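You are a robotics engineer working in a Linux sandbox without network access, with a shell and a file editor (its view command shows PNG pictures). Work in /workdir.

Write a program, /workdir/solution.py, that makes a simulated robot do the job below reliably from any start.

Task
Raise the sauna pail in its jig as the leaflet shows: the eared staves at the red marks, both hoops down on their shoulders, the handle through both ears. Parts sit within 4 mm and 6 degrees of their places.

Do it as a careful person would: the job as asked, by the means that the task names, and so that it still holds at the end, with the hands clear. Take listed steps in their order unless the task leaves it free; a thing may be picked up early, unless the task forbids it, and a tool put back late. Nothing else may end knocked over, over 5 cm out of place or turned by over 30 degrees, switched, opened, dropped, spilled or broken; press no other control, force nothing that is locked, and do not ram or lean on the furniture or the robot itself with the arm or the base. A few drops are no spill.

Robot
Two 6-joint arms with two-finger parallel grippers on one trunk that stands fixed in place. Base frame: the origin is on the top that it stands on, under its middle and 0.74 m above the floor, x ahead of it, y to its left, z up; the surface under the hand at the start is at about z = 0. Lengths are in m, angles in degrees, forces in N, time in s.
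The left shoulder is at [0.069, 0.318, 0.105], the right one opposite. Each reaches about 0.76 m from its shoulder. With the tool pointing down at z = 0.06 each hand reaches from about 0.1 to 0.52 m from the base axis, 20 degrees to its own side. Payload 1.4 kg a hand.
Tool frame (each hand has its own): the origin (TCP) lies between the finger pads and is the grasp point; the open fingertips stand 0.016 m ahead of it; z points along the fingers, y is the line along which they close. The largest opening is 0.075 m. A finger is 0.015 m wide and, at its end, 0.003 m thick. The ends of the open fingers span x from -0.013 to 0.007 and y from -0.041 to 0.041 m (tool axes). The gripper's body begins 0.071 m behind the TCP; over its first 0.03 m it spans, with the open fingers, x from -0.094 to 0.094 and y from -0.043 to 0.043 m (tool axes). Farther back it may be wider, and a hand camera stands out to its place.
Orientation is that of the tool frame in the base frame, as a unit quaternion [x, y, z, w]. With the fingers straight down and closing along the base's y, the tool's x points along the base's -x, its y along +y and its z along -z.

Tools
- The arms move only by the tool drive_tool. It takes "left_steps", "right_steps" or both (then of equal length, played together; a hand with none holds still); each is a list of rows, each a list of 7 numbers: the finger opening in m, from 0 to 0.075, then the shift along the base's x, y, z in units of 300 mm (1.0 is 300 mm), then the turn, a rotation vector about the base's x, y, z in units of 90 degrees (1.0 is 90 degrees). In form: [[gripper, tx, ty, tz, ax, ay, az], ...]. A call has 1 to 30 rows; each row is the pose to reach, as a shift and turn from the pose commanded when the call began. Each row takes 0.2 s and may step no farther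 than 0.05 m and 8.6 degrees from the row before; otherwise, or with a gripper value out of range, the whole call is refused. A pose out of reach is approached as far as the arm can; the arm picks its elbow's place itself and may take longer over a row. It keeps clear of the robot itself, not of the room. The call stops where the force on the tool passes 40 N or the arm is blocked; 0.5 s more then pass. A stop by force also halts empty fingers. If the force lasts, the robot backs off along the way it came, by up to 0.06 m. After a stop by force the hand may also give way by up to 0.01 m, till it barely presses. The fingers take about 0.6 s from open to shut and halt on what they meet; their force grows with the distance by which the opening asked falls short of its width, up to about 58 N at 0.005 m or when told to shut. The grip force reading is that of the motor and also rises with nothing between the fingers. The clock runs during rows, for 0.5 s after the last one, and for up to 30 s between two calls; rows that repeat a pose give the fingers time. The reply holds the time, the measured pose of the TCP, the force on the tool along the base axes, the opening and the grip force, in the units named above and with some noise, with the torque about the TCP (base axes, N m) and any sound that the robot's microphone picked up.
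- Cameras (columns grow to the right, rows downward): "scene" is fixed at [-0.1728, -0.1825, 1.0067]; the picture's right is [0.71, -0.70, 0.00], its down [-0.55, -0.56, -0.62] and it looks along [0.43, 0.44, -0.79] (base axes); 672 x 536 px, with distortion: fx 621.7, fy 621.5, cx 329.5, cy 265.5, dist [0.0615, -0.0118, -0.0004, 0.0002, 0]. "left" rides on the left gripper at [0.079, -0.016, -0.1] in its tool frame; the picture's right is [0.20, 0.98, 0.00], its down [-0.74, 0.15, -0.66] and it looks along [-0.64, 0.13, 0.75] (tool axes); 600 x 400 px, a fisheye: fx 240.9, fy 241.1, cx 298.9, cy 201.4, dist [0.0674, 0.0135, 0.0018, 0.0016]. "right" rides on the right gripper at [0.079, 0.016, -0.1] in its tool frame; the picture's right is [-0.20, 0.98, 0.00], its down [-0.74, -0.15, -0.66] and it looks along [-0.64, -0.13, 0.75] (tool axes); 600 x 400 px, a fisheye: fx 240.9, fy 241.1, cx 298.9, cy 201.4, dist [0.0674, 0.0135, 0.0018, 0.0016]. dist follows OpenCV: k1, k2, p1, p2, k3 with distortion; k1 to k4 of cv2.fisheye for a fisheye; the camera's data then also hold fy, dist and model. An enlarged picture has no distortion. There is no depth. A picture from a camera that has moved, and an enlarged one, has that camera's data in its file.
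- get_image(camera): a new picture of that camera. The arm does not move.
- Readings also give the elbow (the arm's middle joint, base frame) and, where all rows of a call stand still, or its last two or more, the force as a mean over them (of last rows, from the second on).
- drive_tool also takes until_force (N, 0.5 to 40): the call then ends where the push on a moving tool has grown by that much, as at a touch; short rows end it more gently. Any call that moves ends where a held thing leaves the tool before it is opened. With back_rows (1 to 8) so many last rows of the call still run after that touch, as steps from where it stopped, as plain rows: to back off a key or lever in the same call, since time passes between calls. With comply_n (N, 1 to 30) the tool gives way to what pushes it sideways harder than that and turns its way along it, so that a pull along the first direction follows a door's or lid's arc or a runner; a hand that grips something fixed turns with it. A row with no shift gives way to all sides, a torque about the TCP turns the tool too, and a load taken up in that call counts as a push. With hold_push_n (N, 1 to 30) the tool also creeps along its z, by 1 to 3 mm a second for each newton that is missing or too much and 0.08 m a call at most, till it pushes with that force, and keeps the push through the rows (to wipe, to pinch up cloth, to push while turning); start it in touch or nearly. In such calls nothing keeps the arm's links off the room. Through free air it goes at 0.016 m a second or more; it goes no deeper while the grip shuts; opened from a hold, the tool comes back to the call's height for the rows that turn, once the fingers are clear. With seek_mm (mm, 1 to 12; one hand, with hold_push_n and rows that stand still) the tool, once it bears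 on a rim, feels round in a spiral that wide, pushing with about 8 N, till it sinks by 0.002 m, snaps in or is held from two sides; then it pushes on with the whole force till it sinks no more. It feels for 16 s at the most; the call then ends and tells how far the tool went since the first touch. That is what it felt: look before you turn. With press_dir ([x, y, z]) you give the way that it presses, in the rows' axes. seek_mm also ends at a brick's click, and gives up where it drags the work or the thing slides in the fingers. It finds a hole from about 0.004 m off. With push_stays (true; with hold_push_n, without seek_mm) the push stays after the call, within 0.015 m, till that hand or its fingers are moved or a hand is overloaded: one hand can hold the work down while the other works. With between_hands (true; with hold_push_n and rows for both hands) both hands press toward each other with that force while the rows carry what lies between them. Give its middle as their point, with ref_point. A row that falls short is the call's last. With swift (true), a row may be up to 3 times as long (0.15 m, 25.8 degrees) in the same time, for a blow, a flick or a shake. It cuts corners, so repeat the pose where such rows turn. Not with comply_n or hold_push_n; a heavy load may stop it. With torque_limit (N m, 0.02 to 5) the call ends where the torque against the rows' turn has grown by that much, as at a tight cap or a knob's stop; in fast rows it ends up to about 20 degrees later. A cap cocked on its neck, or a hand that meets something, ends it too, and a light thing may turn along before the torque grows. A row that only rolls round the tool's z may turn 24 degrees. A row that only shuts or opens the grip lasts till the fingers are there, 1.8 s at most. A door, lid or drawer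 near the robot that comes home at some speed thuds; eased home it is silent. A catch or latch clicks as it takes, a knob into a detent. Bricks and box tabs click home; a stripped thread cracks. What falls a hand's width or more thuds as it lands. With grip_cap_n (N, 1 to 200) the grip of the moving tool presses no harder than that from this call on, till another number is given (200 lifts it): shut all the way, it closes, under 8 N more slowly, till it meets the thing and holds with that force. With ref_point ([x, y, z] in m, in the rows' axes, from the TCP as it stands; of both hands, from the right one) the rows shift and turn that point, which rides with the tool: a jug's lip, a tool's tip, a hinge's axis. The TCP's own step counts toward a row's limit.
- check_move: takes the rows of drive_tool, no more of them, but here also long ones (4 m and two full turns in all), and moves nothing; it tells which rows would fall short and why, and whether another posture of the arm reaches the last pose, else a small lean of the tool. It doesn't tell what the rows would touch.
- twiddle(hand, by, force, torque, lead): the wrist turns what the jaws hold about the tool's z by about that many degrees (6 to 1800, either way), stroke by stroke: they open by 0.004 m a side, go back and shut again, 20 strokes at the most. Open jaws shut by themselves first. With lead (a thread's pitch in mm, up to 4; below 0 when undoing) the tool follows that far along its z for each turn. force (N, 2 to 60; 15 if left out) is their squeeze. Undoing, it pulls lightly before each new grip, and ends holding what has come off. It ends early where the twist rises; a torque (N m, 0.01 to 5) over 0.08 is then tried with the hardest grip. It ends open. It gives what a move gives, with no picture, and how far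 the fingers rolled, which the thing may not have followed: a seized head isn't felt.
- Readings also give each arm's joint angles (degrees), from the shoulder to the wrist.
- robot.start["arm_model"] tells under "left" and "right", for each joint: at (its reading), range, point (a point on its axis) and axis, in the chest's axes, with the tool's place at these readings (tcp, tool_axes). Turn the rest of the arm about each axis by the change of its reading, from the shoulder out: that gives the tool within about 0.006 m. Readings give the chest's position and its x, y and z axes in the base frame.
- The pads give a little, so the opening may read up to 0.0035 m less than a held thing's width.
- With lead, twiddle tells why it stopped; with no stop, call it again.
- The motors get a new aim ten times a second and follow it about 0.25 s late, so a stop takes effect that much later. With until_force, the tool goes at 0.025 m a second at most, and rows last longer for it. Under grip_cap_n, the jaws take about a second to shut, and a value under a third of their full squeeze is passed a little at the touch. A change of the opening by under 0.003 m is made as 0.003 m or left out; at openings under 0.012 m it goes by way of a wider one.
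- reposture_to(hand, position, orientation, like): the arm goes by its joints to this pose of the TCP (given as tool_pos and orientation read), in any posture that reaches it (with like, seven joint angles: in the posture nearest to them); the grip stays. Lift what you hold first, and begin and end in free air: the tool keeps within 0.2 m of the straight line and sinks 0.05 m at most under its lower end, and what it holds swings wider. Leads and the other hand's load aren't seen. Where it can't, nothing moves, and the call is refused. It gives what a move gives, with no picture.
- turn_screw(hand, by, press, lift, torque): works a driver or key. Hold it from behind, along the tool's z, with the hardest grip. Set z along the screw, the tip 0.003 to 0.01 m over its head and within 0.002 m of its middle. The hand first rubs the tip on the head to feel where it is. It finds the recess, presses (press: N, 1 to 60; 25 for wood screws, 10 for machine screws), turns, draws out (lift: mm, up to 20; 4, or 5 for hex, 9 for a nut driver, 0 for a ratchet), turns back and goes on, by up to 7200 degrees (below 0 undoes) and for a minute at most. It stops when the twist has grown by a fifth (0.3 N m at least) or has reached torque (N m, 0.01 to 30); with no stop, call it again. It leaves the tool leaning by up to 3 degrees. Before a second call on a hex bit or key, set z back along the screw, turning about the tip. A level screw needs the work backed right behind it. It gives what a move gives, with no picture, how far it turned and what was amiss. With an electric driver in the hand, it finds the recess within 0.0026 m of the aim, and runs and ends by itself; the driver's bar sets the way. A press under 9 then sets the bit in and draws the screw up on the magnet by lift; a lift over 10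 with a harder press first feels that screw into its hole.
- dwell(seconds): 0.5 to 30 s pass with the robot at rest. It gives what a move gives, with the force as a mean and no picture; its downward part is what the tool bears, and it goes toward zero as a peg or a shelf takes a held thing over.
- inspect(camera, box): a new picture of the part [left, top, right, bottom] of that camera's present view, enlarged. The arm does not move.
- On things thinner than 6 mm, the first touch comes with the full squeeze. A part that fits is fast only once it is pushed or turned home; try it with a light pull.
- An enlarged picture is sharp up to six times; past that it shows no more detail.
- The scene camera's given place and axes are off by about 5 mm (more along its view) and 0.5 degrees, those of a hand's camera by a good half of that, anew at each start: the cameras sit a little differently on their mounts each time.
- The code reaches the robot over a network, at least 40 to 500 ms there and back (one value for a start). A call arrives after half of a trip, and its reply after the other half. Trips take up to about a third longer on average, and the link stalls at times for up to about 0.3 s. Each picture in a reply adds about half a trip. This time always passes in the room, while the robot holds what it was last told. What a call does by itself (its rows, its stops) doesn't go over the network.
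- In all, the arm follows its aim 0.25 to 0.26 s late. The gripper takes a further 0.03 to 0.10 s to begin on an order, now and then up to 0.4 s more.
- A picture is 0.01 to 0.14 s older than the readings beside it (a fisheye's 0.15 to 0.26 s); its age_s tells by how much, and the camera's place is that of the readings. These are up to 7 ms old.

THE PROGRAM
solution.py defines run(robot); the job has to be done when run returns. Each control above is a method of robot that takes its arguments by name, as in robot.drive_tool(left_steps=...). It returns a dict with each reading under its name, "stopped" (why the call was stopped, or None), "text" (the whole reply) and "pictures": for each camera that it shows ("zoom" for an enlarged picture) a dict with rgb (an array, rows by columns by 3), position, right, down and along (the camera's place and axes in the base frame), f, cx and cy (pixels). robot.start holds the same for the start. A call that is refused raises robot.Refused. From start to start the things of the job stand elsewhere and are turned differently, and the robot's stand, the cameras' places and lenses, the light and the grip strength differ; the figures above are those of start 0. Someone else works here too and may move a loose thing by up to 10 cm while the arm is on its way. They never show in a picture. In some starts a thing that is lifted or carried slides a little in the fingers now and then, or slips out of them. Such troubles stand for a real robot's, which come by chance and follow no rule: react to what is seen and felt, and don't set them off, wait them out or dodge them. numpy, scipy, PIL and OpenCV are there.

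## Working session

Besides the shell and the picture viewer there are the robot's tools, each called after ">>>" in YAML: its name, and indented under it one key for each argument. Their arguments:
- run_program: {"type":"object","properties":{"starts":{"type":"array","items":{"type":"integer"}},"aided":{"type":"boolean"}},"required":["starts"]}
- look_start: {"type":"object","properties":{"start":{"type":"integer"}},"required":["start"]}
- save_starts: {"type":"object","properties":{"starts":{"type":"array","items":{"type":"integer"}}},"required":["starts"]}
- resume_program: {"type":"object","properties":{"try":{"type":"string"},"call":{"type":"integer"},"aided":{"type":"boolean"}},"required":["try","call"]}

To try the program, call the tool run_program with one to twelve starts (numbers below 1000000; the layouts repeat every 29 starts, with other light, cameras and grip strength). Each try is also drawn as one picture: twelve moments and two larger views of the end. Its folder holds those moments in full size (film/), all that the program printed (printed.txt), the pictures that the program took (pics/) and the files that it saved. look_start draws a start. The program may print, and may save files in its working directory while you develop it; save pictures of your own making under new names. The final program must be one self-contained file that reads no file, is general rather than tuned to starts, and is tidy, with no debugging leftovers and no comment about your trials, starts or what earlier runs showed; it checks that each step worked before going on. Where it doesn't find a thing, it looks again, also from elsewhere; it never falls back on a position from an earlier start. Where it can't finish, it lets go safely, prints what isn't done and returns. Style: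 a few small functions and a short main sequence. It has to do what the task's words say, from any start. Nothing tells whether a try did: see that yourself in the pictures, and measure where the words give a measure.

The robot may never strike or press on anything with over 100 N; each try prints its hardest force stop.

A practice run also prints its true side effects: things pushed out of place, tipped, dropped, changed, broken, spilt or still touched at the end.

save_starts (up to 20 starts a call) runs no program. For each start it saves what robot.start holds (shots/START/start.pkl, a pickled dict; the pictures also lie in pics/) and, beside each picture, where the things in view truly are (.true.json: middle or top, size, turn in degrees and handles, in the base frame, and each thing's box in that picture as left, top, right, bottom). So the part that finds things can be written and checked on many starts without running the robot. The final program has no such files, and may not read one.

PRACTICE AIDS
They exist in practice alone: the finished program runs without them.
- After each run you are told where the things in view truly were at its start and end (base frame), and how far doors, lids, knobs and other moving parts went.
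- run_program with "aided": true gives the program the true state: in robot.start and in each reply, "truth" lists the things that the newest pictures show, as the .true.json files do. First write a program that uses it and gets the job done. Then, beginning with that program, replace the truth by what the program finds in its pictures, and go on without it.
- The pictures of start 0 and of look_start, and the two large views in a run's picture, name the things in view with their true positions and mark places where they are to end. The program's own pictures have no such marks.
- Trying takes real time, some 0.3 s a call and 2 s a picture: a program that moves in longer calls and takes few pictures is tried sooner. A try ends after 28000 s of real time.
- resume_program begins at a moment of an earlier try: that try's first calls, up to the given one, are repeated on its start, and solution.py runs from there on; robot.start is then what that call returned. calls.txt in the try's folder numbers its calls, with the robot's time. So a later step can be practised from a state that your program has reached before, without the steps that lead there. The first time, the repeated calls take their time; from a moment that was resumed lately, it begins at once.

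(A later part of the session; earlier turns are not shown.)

```bash
cd /workdir; cat src/g_job.py
```

```text
# ---------------------------------------------------------------- handling

HELD = (0.4, 0.7, 0.4, 1.2, 0.15, 1.5)     # how a piece may shift and turn in the tool's frame
SLID = (3, 0.7, 3, 1.2, 3, 1.5)


def pick(cell, piece, grasp, back, lift):
    """Grasp a piece, given the tool's pose in the piece's frame, and lift it."""
    arm = cell.arm
    cell.set_fingers(piece.width + 16)
    cell.travel(raised(piece.pose, back) @ grasp)
    confirm(cell, piece, piece.spread)
    arm.line(raised(piece.pose, back) @ grasp)
    with arm.way_back():
        arm.line(piece.pose @ grasp)
        arm.settle(piece.pose @ grasp, tolerance=1.2)
        confirm(cell, piece, piece.spread, 0.4)
        require(near(arm.pose(), piece.pose @ grasp, 6, 6), f"the fingers are not round the {piece.name}")
        cell.set_fingers(0)
        if abs(arm.width - piece.width) > 4:
            cell.set_fingers(piece.width + 16)
            raise Trouble(f"the {piece.name} is not in the fingers")
    cell.look()
    cell.parts.remove(piece)
    cell.held, cell.source, cell.width = piece, piece.pose, arm.width
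    cell.grip = piece.pose = inv(arm.pose()) @ piece.pose
    arm.line(raised(arm.pose(), lift))
    carried(cell)


def holding(cell):
    """Whether a piece is still between the fingers."""
    if cell.held and cell.arm.width < cell.width / 2:
        cell.held.pose, cell.held = cell.source, None
    return cell.held is not None


def carried(cell):
    """Look at the held piece again, which may have slid in the fingers; its pose in the jig's frame."""
    piece = cell.held
    require(holding(cell), f"the {piece.name} slipped out of the fingers")
    cell.look()
    (share, steady), (slid_share, slid) = (cell.measure(piece, cell.grip, spread, 100) for spread in (HELD, SLID))
    if slid_share > max(FOUND, share) + 0.1:
        cell.grip = piece.pose = slid
    elif share > FOUND + 0.1:
        piece.pose = steady
    return cell.arm.pose() @ piece.pose


def let_go(cell, opening, way):
    """Open the fingers and draw them back by this shift."""
    piece, arm = cell.held, cell.arm
    piece.pose, cell.held = arm.pose() @ piece.pose, None
    cell.parts.append(piece)
    cell.set_fingers(opening)
    arm.line(frame(*way) @ arm.pose())


# ---------------------------------------------------------------- the job

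# For each stave: its slot, its place round the jig, and the grasp (side, tilt, shift, height).
STAVES = [(4, 90, -1, 38, 4, 145), (9, 270, 1, 45, 8, 145),
          (0, 126, -1, 40, -7, 122), (6, 234, 1, 42, -9, 123), (5, 198, -1, -5, 0, 113), (2, 162, -1, 25, -5, 123),
          (1, 54, -1, 0, -8, 119), (3, 18, -1, 15, 0, 113), (7, 306, 1, 0, 0, 119), (8, 342, 1, 25, -5, 123)]
PAIL_VIEWS = [(-20, -160, 220, 40, 60), (-20, 160, 220, 40, -60)]
HANDLE_VIEW = (-100, -10, 260, 40, -20)
TIP, HANDLE_GRASP = frame(y=180), frame(y=6, ry=-30) @ frame(z=1, rz=-90) @ DOWN


def place_bottom(cell):
    arm, bottom = cell.arm, cell.bottom
    seats = [frame(z=PLATFORM, rz=turn) for turn in range(0, 360, 36)]

    def room(grasp, *places):
        return max(cell.room(place @ grasp, 38, [bottom]) for place in places) - 0.2 * grasp[2, 2]
    if not holding(cell):
        find(cell, bottom)
        grasps = [inv(bottom.pose) @ looking(arm, *bottom.pose[:3, 3] + (0, 0, 38), lean, 0, swing)
                  for lean in range(10, 51, 10) for swing in range(-42, 43, 7)]
        grasps = sorted(grasps, key=lambda grasp: -room(grasp, bottom.pose))[:12]
        pick(cell, bottom, max(grasps, key=lambda grasp: room(grasp, bottom.pose) + room(grasp, *seats)), 45, 40)
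    seat = max(seats, key=lambda place: room(inv(bottom.pose), place))
    cell.travel(raised(seat, 25) @ inv(bottom.pose))
    with arm.way_back():
        for height in (6, 1):
            carried(cell)
            arm.line(raised(seat, height) @ inv(bottom.pose))
            arm.settle(raised(seat, height), bottom.pose, (1, 1, 0.6, 0.7, 0.7, 0.8), 0.45)
        require(near(carried(cell), seat, 3, 2), "the bottom does not go down")
    let_go(cell, 36, (0, 0, 45))
    confirm(cell, bottom, ON_TABLE)
    require(near(bottom.pose, seat, 1.3, 1.3), "the bottom is off its seat")


def place_stave(cell, slot, angle, side, tilt, shift, height):
    arm, stave, eared = cell.arm, cell.staves[slot], height > STAVE_TOP
    seat = frame(rz=angle) @ frame(INSIDE + 0.2, 0, FLOOR)
    if not holding(cell):
        require(stave in cell.parts, f"the {stave.name} is lost")
        pick(cell, stave, frame(3.8, shift * side, height, rz=90 * side) @ DOWN @ frame(ry=-tilt), 25 if eared else 15, 27)
    cell.travel(seat @ frame(12, 0, 25, ry=3 if 90 < angle < 270 else 0) @ inv(stave.pose))
    for out, up in ((5, 22), (1.2, 20)):
        carried(cell)
        arm.settle(seat @ frame(out, 0, up), stave.pose, (1, 1, 0.5, 1.2, 1.2, 1), 0.7)
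    require(near(carried(cell), seat @ frame(1.2, 0, 20), 2.5, 2.5), f"the {stave.name} is not over its place")
    with arm.way_back():
        arm.line(raised(seat, -1) @ inv(stave.pose), 2, False)
        require(near(carried(cell), seat, 3.5, 3), f"the {stave.name} does not go down")
    let_go(cell, 20, (0, 0, 30 if eared else 22))
    confirm(cell, stave, (1, 1, 1, 1, 1, 2), 0.4)
    require(near(stave.pose, seat, 3, 4), f"the {stave.name} is off its seat")


def place_hoop(cell, which, shoulder, release):
    arm, hoop, seat = cell.arm, cell.hoops[which], frame(z=shoulder, rz=145)
    if not holding(cell):
        find(cell, hoop)
        pinch = frame(hoop.inner + 0.9, 6, hoop.height + 8, rz=-90) @ DOWN @ frame(ry=-38)
        poses = [frame(*hoop.pose[:3, 3], rz=turn) for turn in range(0, 360, 15)]
        hoop.pose = max(poses, key=lambda pose: cell.room(pose @ pinch, 18, [hoop]))
        pick(cell, hoop, pinch, 20, 30)
    cell.travel(raised(seat, 222 - shoulder) @ inv(hoop.pose), 12)
    with arm.way_back():
        for z in (208, 180, 143, release):
            carried(cell)
            arm.glide(raised(seat, z - shoulder), hoop.pose)
            if z in (208, 143):
                arm.settle(raised(seat, z - shoulder), hoop.pose, (1, 1, 0.4, 1, 1, 0.1), 0.5)
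    let_go(cell, 6, (0, 0, 35))


def check_hoop(cell, which, shoulder):
    hoop, seat = cell.hoops[which], frame(z=shoulder)
    for viewpoint in PAIL_VIEWS:
        cell.look(*viewpoint)
        seen = cell.locate(hoop, (1, 1, 3, 2, 2, 0.01), 0.45, [raised(seat, z) for z in range(0, 50, 8)])
        if seen and near(hoop.pose, seat, 4, 3):
            return
    raise Trouble(f"the {hoop.name} is not down")


@contextlib.contextmanager
def onlooker(cell):
    """Bring the right hand's camera level with the ears for a while; gives its picture."""
    start, base = cell.robot.start, cell.arm.base
    home = frame(*np.multiply(start["right_tool_pos"], 1000))
    home[:3, :3] = Rotation.from_quat(start["right_orientation"]).as_matrix()
    step = offset(inv(base) @ frame(185, -370, 205, rz=72) @ frame(ry=-55) @ frame(rz=10) @ DOWN, home) / ROW

    def move(way):
        rows = [[0.075, *(way * step * min(1, i / 22)).tolist()] for i in range(1, 26)]
        require(not cell.robot.drive_tool(right_steps=rows)["stopped"], "the right arm was stopped")
    move(1)
    try:
        view = View(cell.robot.get_image(camera="right")["pictures"]["right"])
        require(align(cell, view, view.world @ inv(base), cell.jig, (10, 10, 10, 3, 3, 3)), "the right camera does not find the jig")
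        yield view
    finally:
        move(-1)


def align(cell, view, world, part, spread):
    """Correct the pose of a camera other than the left hand's on a part that it shows."""
    cell.view, view.tool = view, world @ cell.arm.pose()
    change, _, share = fit(view, part, lambda z: frame(*z) @ world @ part.pose, np.diag(np.square(spread)),
                           lambda pose: cell.scenery(part, pose, pose @ inv(part.pose)))
    view.world = frame(*change) @ world
    view.tool = view.world @ cell.arm.pose()
    return share > 0.45


def hole(ear):
    return apply(ear.pose, np.array([3.5, 0, HOLE]))


def ear_line(cell):
    """The frame over the jig's middle whose y axis runs through the ears' holes."""
    first, way = hole(cell.ears[-1]), unit(hole(cell.ears[1]) - hole(cell.ears[-1]))
    return frame(*first - way * first[1] / way[1], *np.degrees(np.cross((0, 1, 0), way)))


def locate_ear(cell, side):
    """Find an eared stave, which may have tipped inward over the bottom's edge."""
    pivot = frame(rz=90 * side) @ frame(INSIDE, 0, FLOOR + 21)
    guesses = [pivot @ frame(ry=-lean) @ frame(z=-21) for lean in (0, 2, 4, 6)]
    return cell.locate(cell.ears[side], (0.5, 1, 0.3, 0.5, 1, 1), 0.5, guesses)


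def aim_handle(cell, wide, side, y):
    """Bring the handle's tip before an ear's hole, as the left camera and an enlarged right picture show them."""
    arm, handle, ear = cell.arm, cell.handle, cell.ears[side]
    u, v = wide.project(apply(wide.world, hole(ear) - (0, 0, 10))).astype(int).tolist()
    for _ in range(5):
        require(holding(cell), "the handle slipped out of the fingers")
        cell.look()
        cell.locate(handle, (3, 1, 0.05, 0.01, 0.02, 1.5))
        close = View(cell.robot.inspect(camera="right", box=[u - 45, v - 45, u + 45, v + 45])["pictures"]["zoom"])
        align(cell, close, close.world @ wide.stated @ wide.world, ear, (0.1, 0.1, 0.1, 0.6, 0.6, 0.3))
        share, pose = best_of(cell.measure(handle, handle.pose, (0.3, 0.3, 1.6 * k, 0.01, k, 0.5)) for k in (0.6, 2.5))
        handle.pose = pose if share > 0.45 else handle.pose
        cell.locate(cell.ears[1], (0.1, 1.5, 0.3, 0.7, 0.05, 0.3), 0.55)
        goal = ear_line(cell) @ frame(y=y)
        if share > 0.45 and near(arm.pose() @ handle.pose @ TIP, goal, 1.3, 2):
            return
        arm.settle(goal, handle.pose @ TIP, (1, 0.7, 1, 2, 0.3, 2), 0.6)
    raise Trouble("the handle's tip is not seen before the hole")


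def place_handle(cell):
    arm, handle = cell.arm, cell.handle
    cell.look(*PAIL_VIEWS[0])
    for side in cell.ears:
        locate_ear(cell, side)
    if not holding(cell):
        find(cell, handle)
        pick(cell, handle, HANDLE_GRASP, 30, 40)
    cell.travel(ear_line(cell) @ frame(y=-90) @ inv(handle.pose @ TIP), 12)
    with onlooker(cell) as wide, arm.way_back():
        for side, before, beyond in ((-1, -79, 56), (1, 60, 86)):
            aim_handle(cell, wide, side, before)
            arm.glide(ear_line(cell) @ frame(y=beyond), handle.pose @ TIP)
    arm.settle(ear_line(cell) @ frame(y=86), handle.pose @ TIP, (0.5, 0.7, 0.5, 1, 0.1, 1), 1.2)
    let_go(cell, 26, (0, -25, 0))


def straddle(side, inner, outer):
    """The opening and the tool's pose with one fingertip over the handle and one at its end, this far out."""
    opening = min(75, (outer - inner) / np.cos(np.radians(21)))
    fingertip = frame(z=FLOOR + HOLE, ry=-43 - 9 * side) @ frame(0, side * inner, 11.5, rx=-21 * side)
    return opening, fingertip @ frame(0, side * opening / 2, 16) @ DOWN


def right_ear(cell, side, inner, outer):
    """Take an ear's inner face and the handle's end, now this far out, past their places and back to them."""
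    arm, home = cell.arm, np.array([INSIDE - 6.5, 90])
    stages = np.linspace((inner - 13, outer + 4), home + 3, 4)
    opening, pose = straddle(side, *stages[0])
    cell.set_fingers(opening)
    cell.travel(pose @ frame(z=-25))
    cell.look()
    arm.settle(pose @ frame(z=-25), tolerance=1.5)
    for tips in (*stages, home + 7.5, home + 3, home):
        opening, pose = straddle(side, *tips)
        arm.line(pose)
        arm.settle(pose, weights=(0.5, 1, 0.7, 0.7, 0.3, 0.3), tolerance=0.9)
        if opening < arm.opening - 1:
            cell.set_fingers(opening)
            cell.look()
    cell.set_fingers(opening + 14)
    arm.line(pose @ frame(z=-25))


def true_handle(cell):
    """Sliding the handle drags the ears along: right them, and centre it between them."""
    handle = cell.handle
    handle.edges = handle.edges[abs(handle.edges[:, 1] - 90) > 60]      # only its ends tell where it lies
    for _ in range(4):
        cell.look(*HANDLE_VIEW)
        require(all([locate_ear(cell, side) for side in cell.ears]), "the ears are not seen")
        guesses = [ear_line(cell) @ frame(y=y) for y in range(-97, -83, 3)]
        require(cell.locate(handle, (0.7, 1.2, 0.5, 0.3, 0.01, 0.3), 0.5, guesses), "the handle is not seen in the ears")
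        shift = handle.pose[1, 3] + 90
        faces = {side: abs(hole(ear)[1]) - 3.5 for side, ear in cell.ears.items()}
        if min(faces.values()) > INSIDE - 4 and abs(shift) < 2.5:
            return
        side = max(faces, key=lambda s: s * shift - 2 * faces[s])
        right_ear(cell, side, faces[side], 90 + side * shift)
    raise Trouble("the handle does not lie midway in upright ears")


def put_back(cell):
    """Set a held piece down where it was taken from."""
    if holding(cell):
        piece = cell.held
        cell.travel(raised(cell.source, 30) @ inv(piece.pose))
        cell.arm.settle(raised(cell.source, 30), piece.pose)
        cell.arm.glide(cell.source, piece.pose)
        let_go(cell, piece.width + 12, (0, 0, 30))


STEPS = [("finding the jig", find_station), ("looking round", calibrate_arm), ("the bottom", place_bottom),
         *[(f"the stave at {plan[1]} degrees", place_stave, *plan) for plan in STAVES],
         ("the broad hoop", place_hoop, 0, 44, 96), ("its seat", check_hoop, 0, 44),
         ("the narrow hoop", place_hoop, 1, 104, 130.5), ("its seat", check_hoop, 1, 104),
         ("the handle", place_handle), ("its centring", true_handle)]


def persist(cell, step, *arguments):
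    """Do a step, trying again after trouble; whether it was done."""
    for _ in range(4):
        try:
            step(cell, *arguments)
            return True
        except (Trouble, cell.robot.Refused) as trouble:
            print("Trouble:", trouble)
            cell.arm.read(cell.robot.dwell(seconds=1))
    return False


def run(robot):
    cell = Cell(robot)
    for done, (_, *step) in enumerate(STEPS):
        if not persist(cell, *step):
            persist(cell, put_back)
            persist(cell, Cell.look, *HANDLE_VIEW)
            print("Not done:", ", ".join(name for name, *_ in STEPS[done:]))
            return
    print("The pail is raised.")
```

```bash
cd /workdir; cat src/z_dev.py; cat build.sh ov.sh; cat t_ck.py t_pic.py t_show.py; ls; ls runs | tail -20
```

```text
# ================================================================ development harness
import os, pickle, time, traceback, json
np.set_printoptions(precision=2, suppress=True, linewidth=220)
CFG = json.load(open('/workdir/cfg.json'))
class Rec:
    def __init__(s, robot, n=0): s.r, s.start, s.Refused, s.n, s.truth, s.t = robot, robot.start, robot.Refused, n, None, 0
    def __getattr__(s, name):
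        f = getattr(s.r, name)
        def g(**k):
            o = f(**k); s.n += 1
            if o.get('truth'): s.truth = o['truth']
            if 'reach' in o['text'] or o.get('stopped') or 'hear' in o['text'] or 'sound' in o['text']:
                log('   !!', s.n, o.get('stopped'), [l for l in o['text'].split('\n') if 'reach' in l or 'hear' in l or 'sound' in l], both=True)
            return o
        return g
def log(*a, both=False):
    with open('log.txt', 'a') as f: print(*a, file=f)
    if both: print(*a)
_near = near
def near(pose, goal, d, a):
    r = _near(pose, goal, d, a); log('   near', r, offset(inv(goal) @ pose, np.eye(4)), d, a); return r
_require = require
def require(c, text):
    if not c: log(f'   TROUBLE at call {REC.n}:', text, both=True)
    _require(c, text)
_carried = carried
def carried(cell):
    g = cell.grip; r = _carried(cell)
    if g is not cell.grip: log(f'   SLID at call {REC.n}', cell.held.name, offset(cell.grip @ inv(g), np.eye(4)), both=True)
    return r
_set = Cell.set_fingers
def set_fingers(s, o):
    _set(s, o)
    if o == 0: log('   width', s.arm.width)
Cell.set_fingers = set_fingers
REC = None; COUNT = [0]
_view_init = View.__init__
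def view_init(s, p):
    _view_init(s, p); s.rgb = p['rgb']; s.n = REC.n; s.ov = None
View.__init__ = view_init
_fit = fit
def fit(view, part, place, cov, scenery, *a):
    r = _fit(view, part, place, cov, scenery, *a)
    pose = place(r[0]); e = view.visible(part.edges, pose, scenery(pose))
    if CFG.get('verbose', 1) and (part.name != 'jig' or len(e)): log(f'   [{view.n}] {part.name} {r[2]:.2f} n{len(e)}', r[0] if len(r[0]) < 7 else offset(inv(pose), inv(place(0 * r[0]))))
    if CFG.get('overlay', 1):
        if view.ov is None: view.ov = cv2.resize(view.rgb[:, :, ::-1], None, fx=2, fy=2, interpolation=cv2.INTER_CUBIC)
        if len(e):
            for p in view.outline(e, pose)[1]:
                cv2.circle(view.ov, tuple(np.round((p * 2 + .5) * 16).astype(int)), 11, (0, 0, 255) if r[2] < FOUND else (255, 255, 0) if part.name == 'jig' else (0, 255, 0), -1, cv2.LINE_AA, 4)
        os.makedirs('ov', exist_ok=True); cv2.imwrite(f'ov/{view.n:04d}.jpg', view.ov)
    if CFG.get('keep'):
        os.makedirs('fits', exist_ok=True); COUNT[0] += 1
        pickle.dump(dict(n=view.n, name=part.name, pose=pose, prior=place(0 * r[0]), share=r[2], scenery=[(p.name, m) for p, m in scenery(pose)], width=REC.cell.arm.width), open(f'fits/{COUNT[0]:04d}.pkl', 'wb'))
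        if not os.path.exists(f'fits/v{view.n:04d}.png'): cv2.imwrite(f'fits/v{view.n:04d}.png', view.rgb[:, :, ::-1])
    return r
_settle = Arm.settle
def settle(s, *a, **k):
    n = REC.n; r = _settle(s, *a, **k)
    if CFG.get('verbose', 1): log(f'   settle {r:.2f} in {REC.n - n}')
    return r
Arm.settle = settle
SERVO = []
_follow = Arm.follow
def follow(s, path, *a, **k):
    q0, m0, lead = s.q.copy(), s.motor.copy(), s.lead.copy(); drive = s.drive; got = []
    s.drive = lambda aims, **o: (got.append(np.array(aims)), drive(aims, **o))
    try: _follow(s, path, *a, **k)
    finally: del s.drive
    SERVO.append(dict(n=REC.n, q0=q0, m0=m0, lead=lead, path=path, aims=got[0], q=s.q.copy(), m=s.motor.copy(), force=s.force, held=REC.cell.held and REC.cell.held.name))
Arm.follow = follow
_route = route
def route(a, b, free):
    t = time.time(); r = _route(a, b, free)
    if CFG.get('verbose', 1): log(f'   route {len(r)} rows {time.time() - t:.1f}s')
    return r
def zoom(cell, name, point, size=100):
    v = cell.view; C = inv(v.world); u = v.project(apply(inv(C), np.array([point], float)))[0]
    u = np.clip(u, size / 2, (600 - size / 2, 400 - size / 2))
    p = cell.robot.inspect(camera='left', box=[int(u[0] - size / 2), int(u[1] - size / 2), int(u[0] + size / 2), int(u[1] + size / 2)])['pictures']['zoom']
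    z = View(p); rel = inv(v.stated) @ z.stated; rel[:3, 3] = 0
    os.makedirs('zoom', exist_ok=True); cv2.imwrite(f'zoom/{name}.png', p['rgb'][:, :, ::-1])
    pickle.dump((p, C @ rel, cell.arm.pose(), {q.name + str(i): q.pose for i, q in enumerate(cell.parts)}, cell.held and cell.held.pose), open(f'zoom/{name}.pkl', 'wb'))
if CFG.get('extra'): exec(open(CFG['extra']).read())
def dump(cell):
    parts = {id(p): p for p in [*cell.parts, *cell.staves, cell.hand]}
    d = dict(cell.__dict__); d.pop('robot'); d.pop('view', None); d.pop('ears'); a = dict(cell.arm.__dict__); a.pop('robot'); d['arm'] = a
    enc = lambda v: ('P', id(v)) if isinstance(v, Part) else [enc(x) for x in v] if isinstance(v, list) else v
    for v in [*d.values(), *cell.hoops]:
        if isinstance(v, Part): parts[id(v)] = v
    return {k: enc(v) for k, v in d.items()}, {k: dict(p.__dict__) for k, p in parts.items()}
def restore(d, parts, robot):
    P = {}
    for k, v in parts.items(): P[k] = Part.__new__(Part); P[k].__dict__.update(v)
    dec = lambda v: P[v[1]] if isinstance(v, tuple) and v[0] == 'P' else [dec(x) for x in v] if isinstance(v, list) else v
    cell = Cell.__new__(Cell); cell.__dict__.update({k: dec(v) for k, v in d.items()}); cell.robot = robot
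    cell.ears = {-1: cell.staves[9], 1: cell.staves[4]}
    a = Arm.__new__(Arm); a.__dict__.update(d['arm']); a.robot = robot; cell.arm = a
    return cell
def run(robot):
    global REC
    REC = Rec(robot); first = 0
    if CFG.get('resume'):
        first, REC.n, d, parts = pickle.load(open(CFG['resume'], 'rb')); cell = restore(d, parts, REC)
    else: cell = Cell(REC)
    REC.cell = cell; t0 = time.time(); marks = []
    try:
        for k, (name, *step) in enumerate(STEPS[:CFG.get('stop', 99)]):
            if k < first: continue
            pickle.dump((k, REC.n, *dump(cell)), open(f'ck{k:02d}.pkl', 'wb'))
            log(f'== {k} {name}: call {REC.n}, {time.time() - t0:.0f}s'); marks.append(f'{k}:{REC.n}')
            if not persist(cell, *step): log('NOT DONE', name, both=True); pickle.dump((k, REC.n, *dump(cell)), open('ckfail.pkl', 'wb')); persist(cell, put_back); break
        pickle.dump((k + 1, REC.n, *dump(cell)), open(f'ck{k + 1:02d}.pkl', 'wb')); log(f'== end: call {REC.n}, {time.time() - t0:.0f}s cpu {time.process_time():.0f}', *marks, both=True)
    except Exception:
        log('call', REC.n, traceback.format_exc()[-900:], both=True)
    pickle.dump(SERVO, open('servo.pkl', 'wb'))
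#!/bin/sh
cd /workdir; cat src/[a-y]_*.py > pail.py; cat pail.py src/z_dev.py > solution.py
[ -n "$1" ] && echo "$1" > cfg.json; python3 -m py_compile solution.py
#!/bin/bash
# usage: ov.sh run cols scale n1 n2 ...
r=$(ls -d /workdir/runs/$1*|head -1); c=$2; s=$3; shift 3; f=""
for n in "$@"; do f="$f $r/ov/$(printf %04d $((10#$n))).jpg"; done
python3 /workdir/mont.py /workdir/v/a.png $c $s $f
import sys,pickle
import solution as S
from solution import *
def load(p):
    k,n,d,parts=pickle.load(open(p,'rb'));return restore(d,parts,None)

import types
S.REC=types.SimpleNamespace(n=0); S.CFG.update(keep=0,overlay=0)
from t_ck import *
import glob,json,os
from PIL import Image
def pics(run):
    calls=[int(l.split()[0]) for l in open(f'runs/{run}/calls.txt') if 'get_image' in l or 'inspect' in l]
    files=[f for f in sorted(glob.glob(f'runs/{run}/pics/*.png')) if not os.path.basename(f).startswith('000_')]
    assert len(calls)==len(files),(len(calls),len(files))
    return dict(zip(calls,files))
def view_of(f):
    return View(dict(json.load(open(f[:-4]+'.json')),rgb=np.array(Image.open(f).convert('RGB'))))
def aligned(cell,f):
    """left-hand picture with the camera pose from the stated pose, the arm's errors and a jig fit"""
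    v=view_of(f); a=cell.arm
    tool=v.stated@inv(MOUNT); q=a.solve(a.base@tool)
    if q is None: q=a.q
    for _ in range(20):
        p,J=a.nominal(q); q=q+np.linalg.solve(J,offset(tool,p))
    a.q=q; cell.view=v; v.tool=inv(a.mount()); cov=a.cov; a.cov=cov+20*DRIFT
    ok=cell.calibrate(cell.jig,lambda z: inv(a.pose(change=z)@a.mount(z)),lambda pose: cell.scenery(cell.jig,pose,pose)); a.cov=cov
    return ok
S.CFG['verbose']=0
def steps(run):
    L=[l for l in open(f'runs/{run}/log.txt') if l.startswith('== ') and not l.startswith('== end')]
    return [(int(l.split()[1]),int(l.split('call ')[1].split(',')[0])) for l in L]
if __name__=='__main__':
    run=sys.argv[1]; slot=int(sys.argv[2]); P=pics(run); st=steps(run); lo,hi=map(int,sys.argv[3:5])
    for n,f in P.items():
        if 'left' not in f or not lo<=n<=hi: continue
        k=max(k for k,c in st if c<n); cell=load(f'runs/{run}/ck{k:02d}.pkl'); cell.hand=make_hand(12)
        ok=aligned(cell,f); ear=cell.staves[slot]
        seat=frame(rz={9:270,4:90}[slot])@frame(INSIDE+.2,0,FLOOR)
        fits=[cell.measure(ear,seat@frame(ry=r),(.5,1,.3,.5,1.5,1.5),40) for r in (2,0,-2,-4,-6)]
        sh,p=max(fits,key=lambda e:e[0])
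        if sh>0.3: print(k,n,ok,round(sh,2),offset(inv(seat)@p,np.eye(4)),[round(f[0],2) for f in fits],flush=True)
from t_pic import *
run=sys.argv[1]; P=pics(run); x0,y0,x1,y1,k=map(int,sys.argv[2:7])
ims=[cv2.resize(cv2.imread(P[int(n)])[y0:y1,x0:x1],None,fx=k,fy=k,interpolation=cv2.INTER_CUBIC) for n in sys.argv[7:]]
cv2.imwrite('v/a.png',np.vstack(ims))
AB.pkl
__pycache__
ana1.py
ana2.py
ana3.py
b_all.py
b_jig.py
b_parts.py
b_stave.py
ba0.pkl
ba0.py
ba1.pkl
ba1.py
ba2.py
build.sh
bundle.py
cams.pkl
cfg.json
dev.py
fing.py
fing2.py
geo0.py
kin.py
mont.py
old
ov.sh
pail.py
pics
runs
scenecams.pkl
shots
solution.py
src
start0
t1.py
t2.py
t_b1.py
t_ck.py
t_cover.py
t_g4.py
t_gam.py
t_grasp.py
t_grasp2.py
t_grasp3.py
t_h1.py
t_h2.py
t_h3.py
t_h4.py
t_h5.py
t_hand.py
t_hoop.py
t_lead.py
t_lead2.py
t_lead3.py
t_leaf.py
t_leaf2.py
t_leaf3.py
t_m2.py
t_m3.py
t_m4.py
t_mock.py
t_off.py
t_pic.py
t_pin.py
t_rod.py
t_rod2.py
t_rod3.py
t_rod4.py
t_scene.py
t_scene2.py
t_servo.py
t_show.py
v
vis0.py
x_metro.py
x_pinch.py
025_start6
025_start7
025_start8
025_start9
026_start7
027_start7
028_start7
029_start11
030_start0
030_start10
030_start12
030_start14
030_start2
030_start22
030_start28
030_start3
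030_start5
030_start6
030_start8
030_start9
```

```bash
cd /workdir; for s in 0 3 5; do echo == $s; tail -70 runs/030_start$s/log.txt | cut -c1-200; done
```

```text
== 0
   [43] bottom 0.94 n128 [-0.12  0.09 -0.93 -0.2   0.    0.17]
   near True [ 0.62 -0.22  0.23 -0.09 -0.12  0.07] 1.3 1.3
== 3 the stave at 90 degrees: call 43, 264s
   route 46 rows 6.4s
   [47] jig 0.73 n121 [-0.54  1.02 -0.18  0.33  0.24  0.06]
   [47] eared stave 0.67 n161 [-0.54  0.07 -0.1  -0.01 -0.1   0.06]
   settle 0.91 in 2
   [52] jig 0.88 n169 [-0.56 -0.54 -0.26 -0.1   0.13  0.  ]
   [52] eared stave 0.71 n192 [ 0.34  0.06 -0.08 -0.01 -0.13  0.  ]
   near True [ 0.44  0.52 -0.92 -0.03  0.06 -0.02] 6 6
   width 6.2
   [54] jig 0.90 n166 [ 0.01 -0.06  0.3   0.03 -0.06  0.  ]
   [56] jig 0.92 n131 [ 0.39  0.14 -0.13  0.02 -0.08  0.03]
   [56] eared stave 0.79 n164 [ 0.14  0.2  -0.03  0.07  0.02 -0.08]
   [56] eared stave 0.82 n159 [ 0.88  0.17  0.25  0.06  0.57 -0.23]
   route 45 rows 2.7s
   [59] jig 0.89 n355 [-0.38 -0.25  0.28 -0.1   0.05 -0.04]
   [59] eared stave 0.80 n164 [-0.05  0.15 -0.16  0.06  0.03 -0.07]
   [59] eared stave 0.82 n162 [ 0.43  0.04 -1.54 -0.03  0.37 -0.29]
   settle 0.49 in 2
   [62] jig 0.86 n382 [ 0.23 -0.07  0.22  0.02 -0.1  -0.04]
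   [62] eared stave 0.74 n164 [-0.16  0.18 -0.22  0.09  0.03 -0.02]
   [62] eared stave 0.72 n163 [ 0.36  0.03 -1.8  -0.01  0.28 -0.2 ]
   settle 0.28 in 4
   [67] jig 0.85 n396 [-0.06  0.21 -0.26  0.07  0.08  0.01]
   [67] eared stave 0.84 n164 [-0.07  0.19 -0.15  0.02  0.02 -0.14]
   [67] eared stave 0.79 n163 [ 0.63  0.01 -1.91 -0.07  0.16 -0.25]
   near True [ 0.56  0.5  -0.47 -0.01 -0.1   0.13] 2.5 2.5
   [69] jig 0.86 n451 [ 0.17 -0.03  0.32  0.03 -0.1  -0.05]
   [69] eared stave 0.77 n154 [-0.07  0.17 -0.17 -0.1   0.02 -0.17]
   [69] eared stave 0.73 n149 [ 0.48  0.05 -1.82 -0.11  0.91 -0.46]
   near True [-0.34 -0.16  0.31 -0.09 -0.08  0.01] 3.5 3
   [72] jig 0.90 n383 [ 0.01 -0.01 -0.19 -0.01  0.04 -0.03]
   [72] eared stave 0.76 n164 [-0.01  0.1  -0.04  0.25  0.12 -0.14]
   near True [-0.35 -0.06  0.27  0.17  0.04 -0.12] 3 4
== 4 the stave at 270 degrees: call 72, 402s
   route 44 rows 4.8s
   [76] jig 0.00 n13 [0. 0. 0. 0. 0. 0.]
   [76] jig 0.00 n13 [0. 0. 0. 0. 0. 0.]
   [76] eared stave 0.72 n138 [-0.65  0.05  0.13 -0.01  0.13 -0.58]
   settle 0.86 in 3
   [82] jig 0.93 n42 [-0.76 -0.22 -0.59 -0.01  0.26  0.03]
   [82] eared stave 0.74 n162 [ 0.18 -0.09 -0.18  0.02  0.02  0.39]
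   near True [-0.4  -0.27  0.28  0.6  -0.22  0.37] 6 6
   width 6.2
   [84] jig 0.95 n42 [ 0.54  0.45 -0.05  0.04 -0.11  0.04]
   TROUBLE at call 84: a pose is out of reach
   route 46 rows 2.0s
   [88] jig 0.86 n290 [-0.07  0.23  0.23  0.32 -0.03 -0.28]
   [88] eared stave 0.30 n133 [ 0.14  2.08 -0.07 -0.73  0.02  1.79]
   [88] eared stave 0.23 n129 [ 5.51  1.5  -2.57  0.15  1.1   0.86]
   settle 0.51 in 4
   [93] jig 0.88 n292 [ 0.22 -0.14 -0.11 -0.1  -0.06  0.16]
   [93] eared stave 0.30 n122 [-0.06 -0.58 -0.01  1.26 -0.    0.47]
   [93] eared stave 0.29 n127 [-4.36 -0.96 -2.66  2.09 -0.06  1.26]
   settle 0.62 in 4
   [98] jig 0.87 n291 [ 0.14 -0.21 -0.35 -0.11  0.03  0.06]
   [98] eared stave 0.21 n126 [-0.03 -0.55  0.03 -0.98  0.01  2.21]
   [98] eared stave 0.27 n114 [ 9.11  1.27 -4.43 -0.96  6.29  0.66]
   near True [ 0.23 -0.55 -0.44 -0.02 -0.08 -0.14] 2.5 2.5
   [100] jig 0.89 n322 [ 0.1  -0.09  0.11 -0.05 -0.08  0.06]
   [100] eared stave 0.24 n124 [ 0.01 -0.13  0.03 -0.92  0.    0.45]
   [100] eared stave 0.29 n121 [ 2.05 -0.06  1.28 -0.32  0.17  0.29]
   near True [-0.37  1.01 -0.34  0.22 -0.13  0.31] 3.5 3
   [103] jig 0.81 n281 [ 0.1  -0.2  -0.03 -0.06 -0.04 -0.05]
   [103] eared stave 0.28 n136 [-0.44  0.89  0.76 -2.06 -2.65  3.45]
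   TROUBLE at call 104: the eared stave is lost
   TROUBLE at call 105: the eared stave is lost
NOT DONE the stave at 270 degrees
== end: call 106, 533s cpu 53 0:0 1:1 2:16 3:43 4:72
== 3
   [64] jig 0.92 n143 [-0.11 -0.28 -0.01 -0.05  0.04 -0.02]
   [64] eared stave 0.83 n168 [0.47 0.69 0.03 0.16 0.04 0.18]
   [64] eared stave 0.85 n163 [ 1.29  0.59 -1.26  0.1   0.69 -0.04]
   route 48 rows 1.8s
   [67] jig 0.85 n349 [ 0.72  0.27  0.36  0.3  -0.34 -0.17]
   [67] eared stave 0.64 n168 [0.37 0.75 0.   0.12 0.04 0.43]
   [67] eared stave 0.70 n162 [ 1.87  0.49 -2.42  0.03  1.56  0.18]
   settle 0.43 in 6
   [74] jig 0.87 n381 [ 0.13 -0.01 -0.12 -0.08  0.02  0.08]
   [74] eared stave 0.68 n167 [ 0.38  0.65 -0.01  0.06  0.05  0.42]
   [74] eared stave 0.74 n163 [ 1.5   0.47 -1.99 -0.07  0.91  0.14]
   settle 0.67 in 1
   [76] jig 0.85 n398 [ 0.12  0.2  -0.08  0.02  0.    0.1 ]
   [76] eared stave 0.68 n167 [ 0.36  0.62 -0.05  0.07  0.05  0.47]
   [76] eared stave 0.72 n163 [ 1.56  0.44 -2.21 -0.04  1.03  0.15]
   near True [ 0.99  0.12 -0.33  0.08 -0.15 -0.2 ] 2.5 2.5
   [78] jig 0.85 n451 [-0.12 -0.2  -0.18 -0.05  0.08 -0.03]
   [78] eared stave 0.66 n157 [ 0.3   0.63 -0.05 -0.11  0.03  0.26]
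   [78] eared stave 0.72 n153 [ 1.54  0.46 -2.32 -0.16  0.75  0.02]
   near True [-0.7  -0.13 -0.68 -0.25 -0.26 -0.31] 3.5 3
   [81] jig 0.83 n395 [-0.08 -0.04 -0.07 -0.03  0.07  0.01]
   [81] eared stave 0.66 n166 [ 0.36 -0.14  0.11  0.02  0.31  0.28]
   near True [-0.34 -0.27 -0.56 -0.23  0.06 -0.03] 3 4
== 4 the stave at 270 degrees: call 81, 438s
   route 45 rows 3.9s
   [85] jig 1.00 n21 [-0.08 -0.04 -0.05  0.03  0.03 -0.01]
   [85] eared stave 0.63 n140 [-0.2  -0.05 -0.09  0.01  0.09 -0.14]
   settle 1.07 in 2
   [90] jig 0.98 n43 [-0.46 -0.44  0.08 -0.07  0.09 -0.02]
   [90] eared stave 0.69 n163 [-0.14 -0.05 -0.08  0.01 -0.03  0.04]
   near True [-0.94 -0.85  1.15  0.04 -0.03  0.17] 6 6
   width 6.1000000000000005
   [92] jig 0.95 n43 [ 0.06  0.06 -0.04 -0.02 -0.    0.02]
   [94] jig 0.00 n11 [0. 0. 0. 0. 0. 0.]
   [94] jig 0.00 n11 [0. 0. 0. 0. 0. 0.]
   [94] eared stave 0.75 n124 [ 0.11 -1.12  0.02 -0.08  0.03  0.15]
   [94] eared stave 0.76 n118 [ 0.23 -1.06  0.77  0.06  1.22  0.06]
   route 47 rows 2.9s
   [97] jig 0.85 n296 [ 0.29  0.12  0.29  0.09 -0.16  0.02]
   [97] eared stave 0.35 n121 [ 0.56 -0.46  0.27 -0.19 -0.04 -1.58]
   [97] eared stave 0.49 n124 [ 2.9  -0.36  3.3  -0.26 -1.7  -1.45]
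   TROUBLE at call 101: the way is blocked
   route 2 rows 0.0s
   [104] jig 0.85 n290 [-0.06 -0.05 -0.36  0.01  0.09 -0.05]
   [104] eared stave 0.40 n122 [-0.32 -0.58 -0.02  0.39 -0.03 -1.19]
   [104] eared stave 0.55 n126 [ 4.11 -0.44  4.2  -0.23 -2.   -1.43]
   TROUBLE at call 108: the way is blocked
   route 2 rows 0.0s
   [111] jig 0.86 n288 [ 0.03  0.11  0.06  0.04 -0.03  0.06]
   [111] eared stave 0.44 n122 [-0.58 -0.71 -0.16  0.5  -0.01 -0.99]
   [111] eared stave 0.56 n127 [ 3.96 -0.38  4.99 -0.28 -2.14 -1.29]
   TROUBLE at call 115: the way is blocked
   route 2 rows 0.0s
   [118] jig 0.87 n288 [ 0.15  0.07  0.1   0.02 -0.07  0.07]
   [118] eared stave 0.43 n122 [-0.54 -0.61 -0.12  0.32 -0.02 -1.11]
   [118] eared stave 0.56 n128 [ 4.27 -0.43  5.06 -0.21 -2.15 -1.23]
   TROUBLE at call 122: the way is blocked
NOT DONE the stave at 270 degrees
   route 48 rows 3.4s
   TROUBLE at call 129: the way is blocked
   route 1 rows 0.0s
   settle 2.61 in 14
   TROUBLE at call 154: the way is blocked
   route 5 rows 0.0s
   settle 0.66 in 7
   TROUBLE at call 165: the way is blocked
   route 1 rows 0.0s
   settle 0.68 in 1
   TROUBLE at call 170: the way is blocked
== end: call 171, 730s cpu 54 0:0 1:1 2:16 3:51 4:81
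== 5
   TROUBLE at call 101: the eared stave does not go down
   route 3 rows 0.0s
   [106] jig 0.32 n316 [ 0.12 -0.07  0.32 -0.   -0.15  0.01]
   [106] jig 0.88 n326 [-0.91 -0.46 -1.52 -0.07  0.59 -0.09]
   [106] eared stave 0.53 n137 [ 0.27 -1.1   0.11 -0.15  0.01 -0.  ]
   [106] eared stave 0.67 n129 [ 2.94 -0.8   2.69 -0.32  3.03 -0.85]
   settle 0.56 in 3
   [110] jig 0.88 n315 [ 0.13 -0.2  -0.02 -0.05 -0.   -0.05]
   [110] eared stave 0.56 n137 [-0.12 -1.15 -0.14  0.17  0.04  0.08]
   [110] eared stave 0.68 n134 [ 3.42 -0.82  4.67 -0.08  0.54 -0.27]
   settle 0.61 in 4
   [115] jig 0.86 n317 [ 0.2   0.22  0.1   0.06 -0.07  0.08]
   [115] eared stave 0.52 n139 [-0.38 -1.06 -0.23  0.17  0.06 -0.06]
   [115] eared stave 0.62 n128 [ 2.58 -0.53  4.28 -0.18  2.05 -0.81]
   near True [-0.13  0.16  0.58 -0.17  0.13  0.24] 2.5 2.5
   [117] jig 0.87 n351 [ 0.08  0.2   0.22  0.03 -0.07  0.03]
   [117] eared stave 0.53 n137 [ 0.25 -1.19  0.    0.17  0.03  0.24]
   [117] eared stave 0.62 n127 [ 2.83 -0.71  1.02 -0.52  3.65 -1.26]
   near False [-1.79  1.21  4.42  0.79  0.41 -0.35] 3.5 3
   TROUBLE at call 117: the eared stave does not go down
   route 2 rows 0.0s
   [125] jig 0.82 n311 [-0.21 -0.07 -0.34 -0.    0.14  0.02]
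   [125] eared stave 0.51 n137 [ 0.38 -0.97  0.12 -0.2   0.01 -0.05]
   [125] eared stave 0.64 n132 [ 3.14 -1.18  1.1   0.05  1.43 -0.25]
   settle 0.65 in 2
   [128] jig 0.83 n313 [ 0.17 -0.36  0.07 -0.1  -0.05 -0.12]
   [128] eared stave 0.58 n137 [ 0.11 -1.15  0.05  0.24  0.    0.24]
   [128] eared stave 0.67 n126 [ 2.8  -0.68  3.81  0.09  2.61 -0.58]
   settle 0.56 in 2
   [131] jig 0.87 n319 [-0.   -0.02  0.06  0.02 -0.03 -0.05]
   [131] eared stave 0.54 n138 [-0.15 -1.2  -0.13  0.39  0.03  0.34]
   [131] eared stave 0.66 n126 [ 3.01 -0.71  3.68 -0.03  2.61 -0.64]
   near True [ 0.26 -0.21  0.54 -0.25 -0.13 -0.02] 2.5 2.5
   [133] jig 0.88 n339 [ 0.08  0.27  0.06  0.02 -0.03  0.12]
   [133] eared stave 0.59 n137 [ 0.52 -1.01  0.14 -0.11  0.01 -0.1 ]
   [133] eared stave 0.69 n127 [ 2.68 -0.7   1.78 -0.42  3.75 -1.11]
   near False [-1.66  3.28  4.39  0.95 -0.03  0.22] 3.5 3
   TROUBLE at call 133: the eared stave does not go down
   route 3 rows 0.0s
   [141] jig 0.83 n318 [-0.22  0.16 -0.25  0.07  0.1   0.08]
   [141] eared stave 0.58 n138 [ 0.4  -1.32  0.17  0.47 -0.01  0.54]
   [141] eared stave 0.59 n126 [ 2.43 -0.67  0.51 -0.55  4.57 -1.44]
   settle 0.61 in 4
   [146] jig 0.86 n312 [-0.04 -0.01  0.12  0.03 -0.03 -0.04]
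   [146] eared stave 0.54 n137 [ 0.26 -1.22  0.04  0.3   0.01  0.27]
   [146] eared stave 0.66 n131 [ 2.96 -0.97  2.57  0.07  1.72 -0.4 ]
   settle 0.53 in 2
   [149] jig 0.88 n317 [-0.03 -0.18 -0.07 -0.02  0.03 -0.14]
   [149] eared stave 0.51 n139 [-0.35 -1.12 -0.23  0.23  0.04  0.19]
   [149] eared stave 0.64 n129 [ 3.13 -0.72  3.   -0.2   2.9  -0.85]
   near True [ 0.54 -0.4   0.19 -0.3  -0.18 -0.21] 2.5 2.5
   [151] jig 0.88 n323 [ 0.32  0.06  0.34  0.01 -0.15 -0.01]
   [151] eared stave 0.50 n138 [ 0.23 -0.54  0.11 -1.2  -0.   -0.34]
   [151] eared stave 0.68 n121 [ 3.43 -0.76  4.76  0.38  4.89 -0.3 ]
   near False [-2.13  8.86  4.67  1.7   0.33  0.53] 3.5 3
   TROUBLE at call 151: the eared stave does not go down
NOT DONE the stave at 270 degrees
   route 47 rows 3.5s
   settle 0.64 in 7
   TROUBLE at call 170: the way is blocked
   route 2 rows 0.0s
   settle 0.59 in 4
   TROUBLE at call 180: the way is blocked
   route 3 rows 0.0s
   settle 0.68 in 11
   TROUBLE at call 196: the way is blocked
   route 2 rows 0.0s
   settle 0.51 in 12
   TROUBLE at call 214: the way is blocked
== end: call 215, 882s cpu 78 0:0 1:1 2:16 3:43 4:70
```

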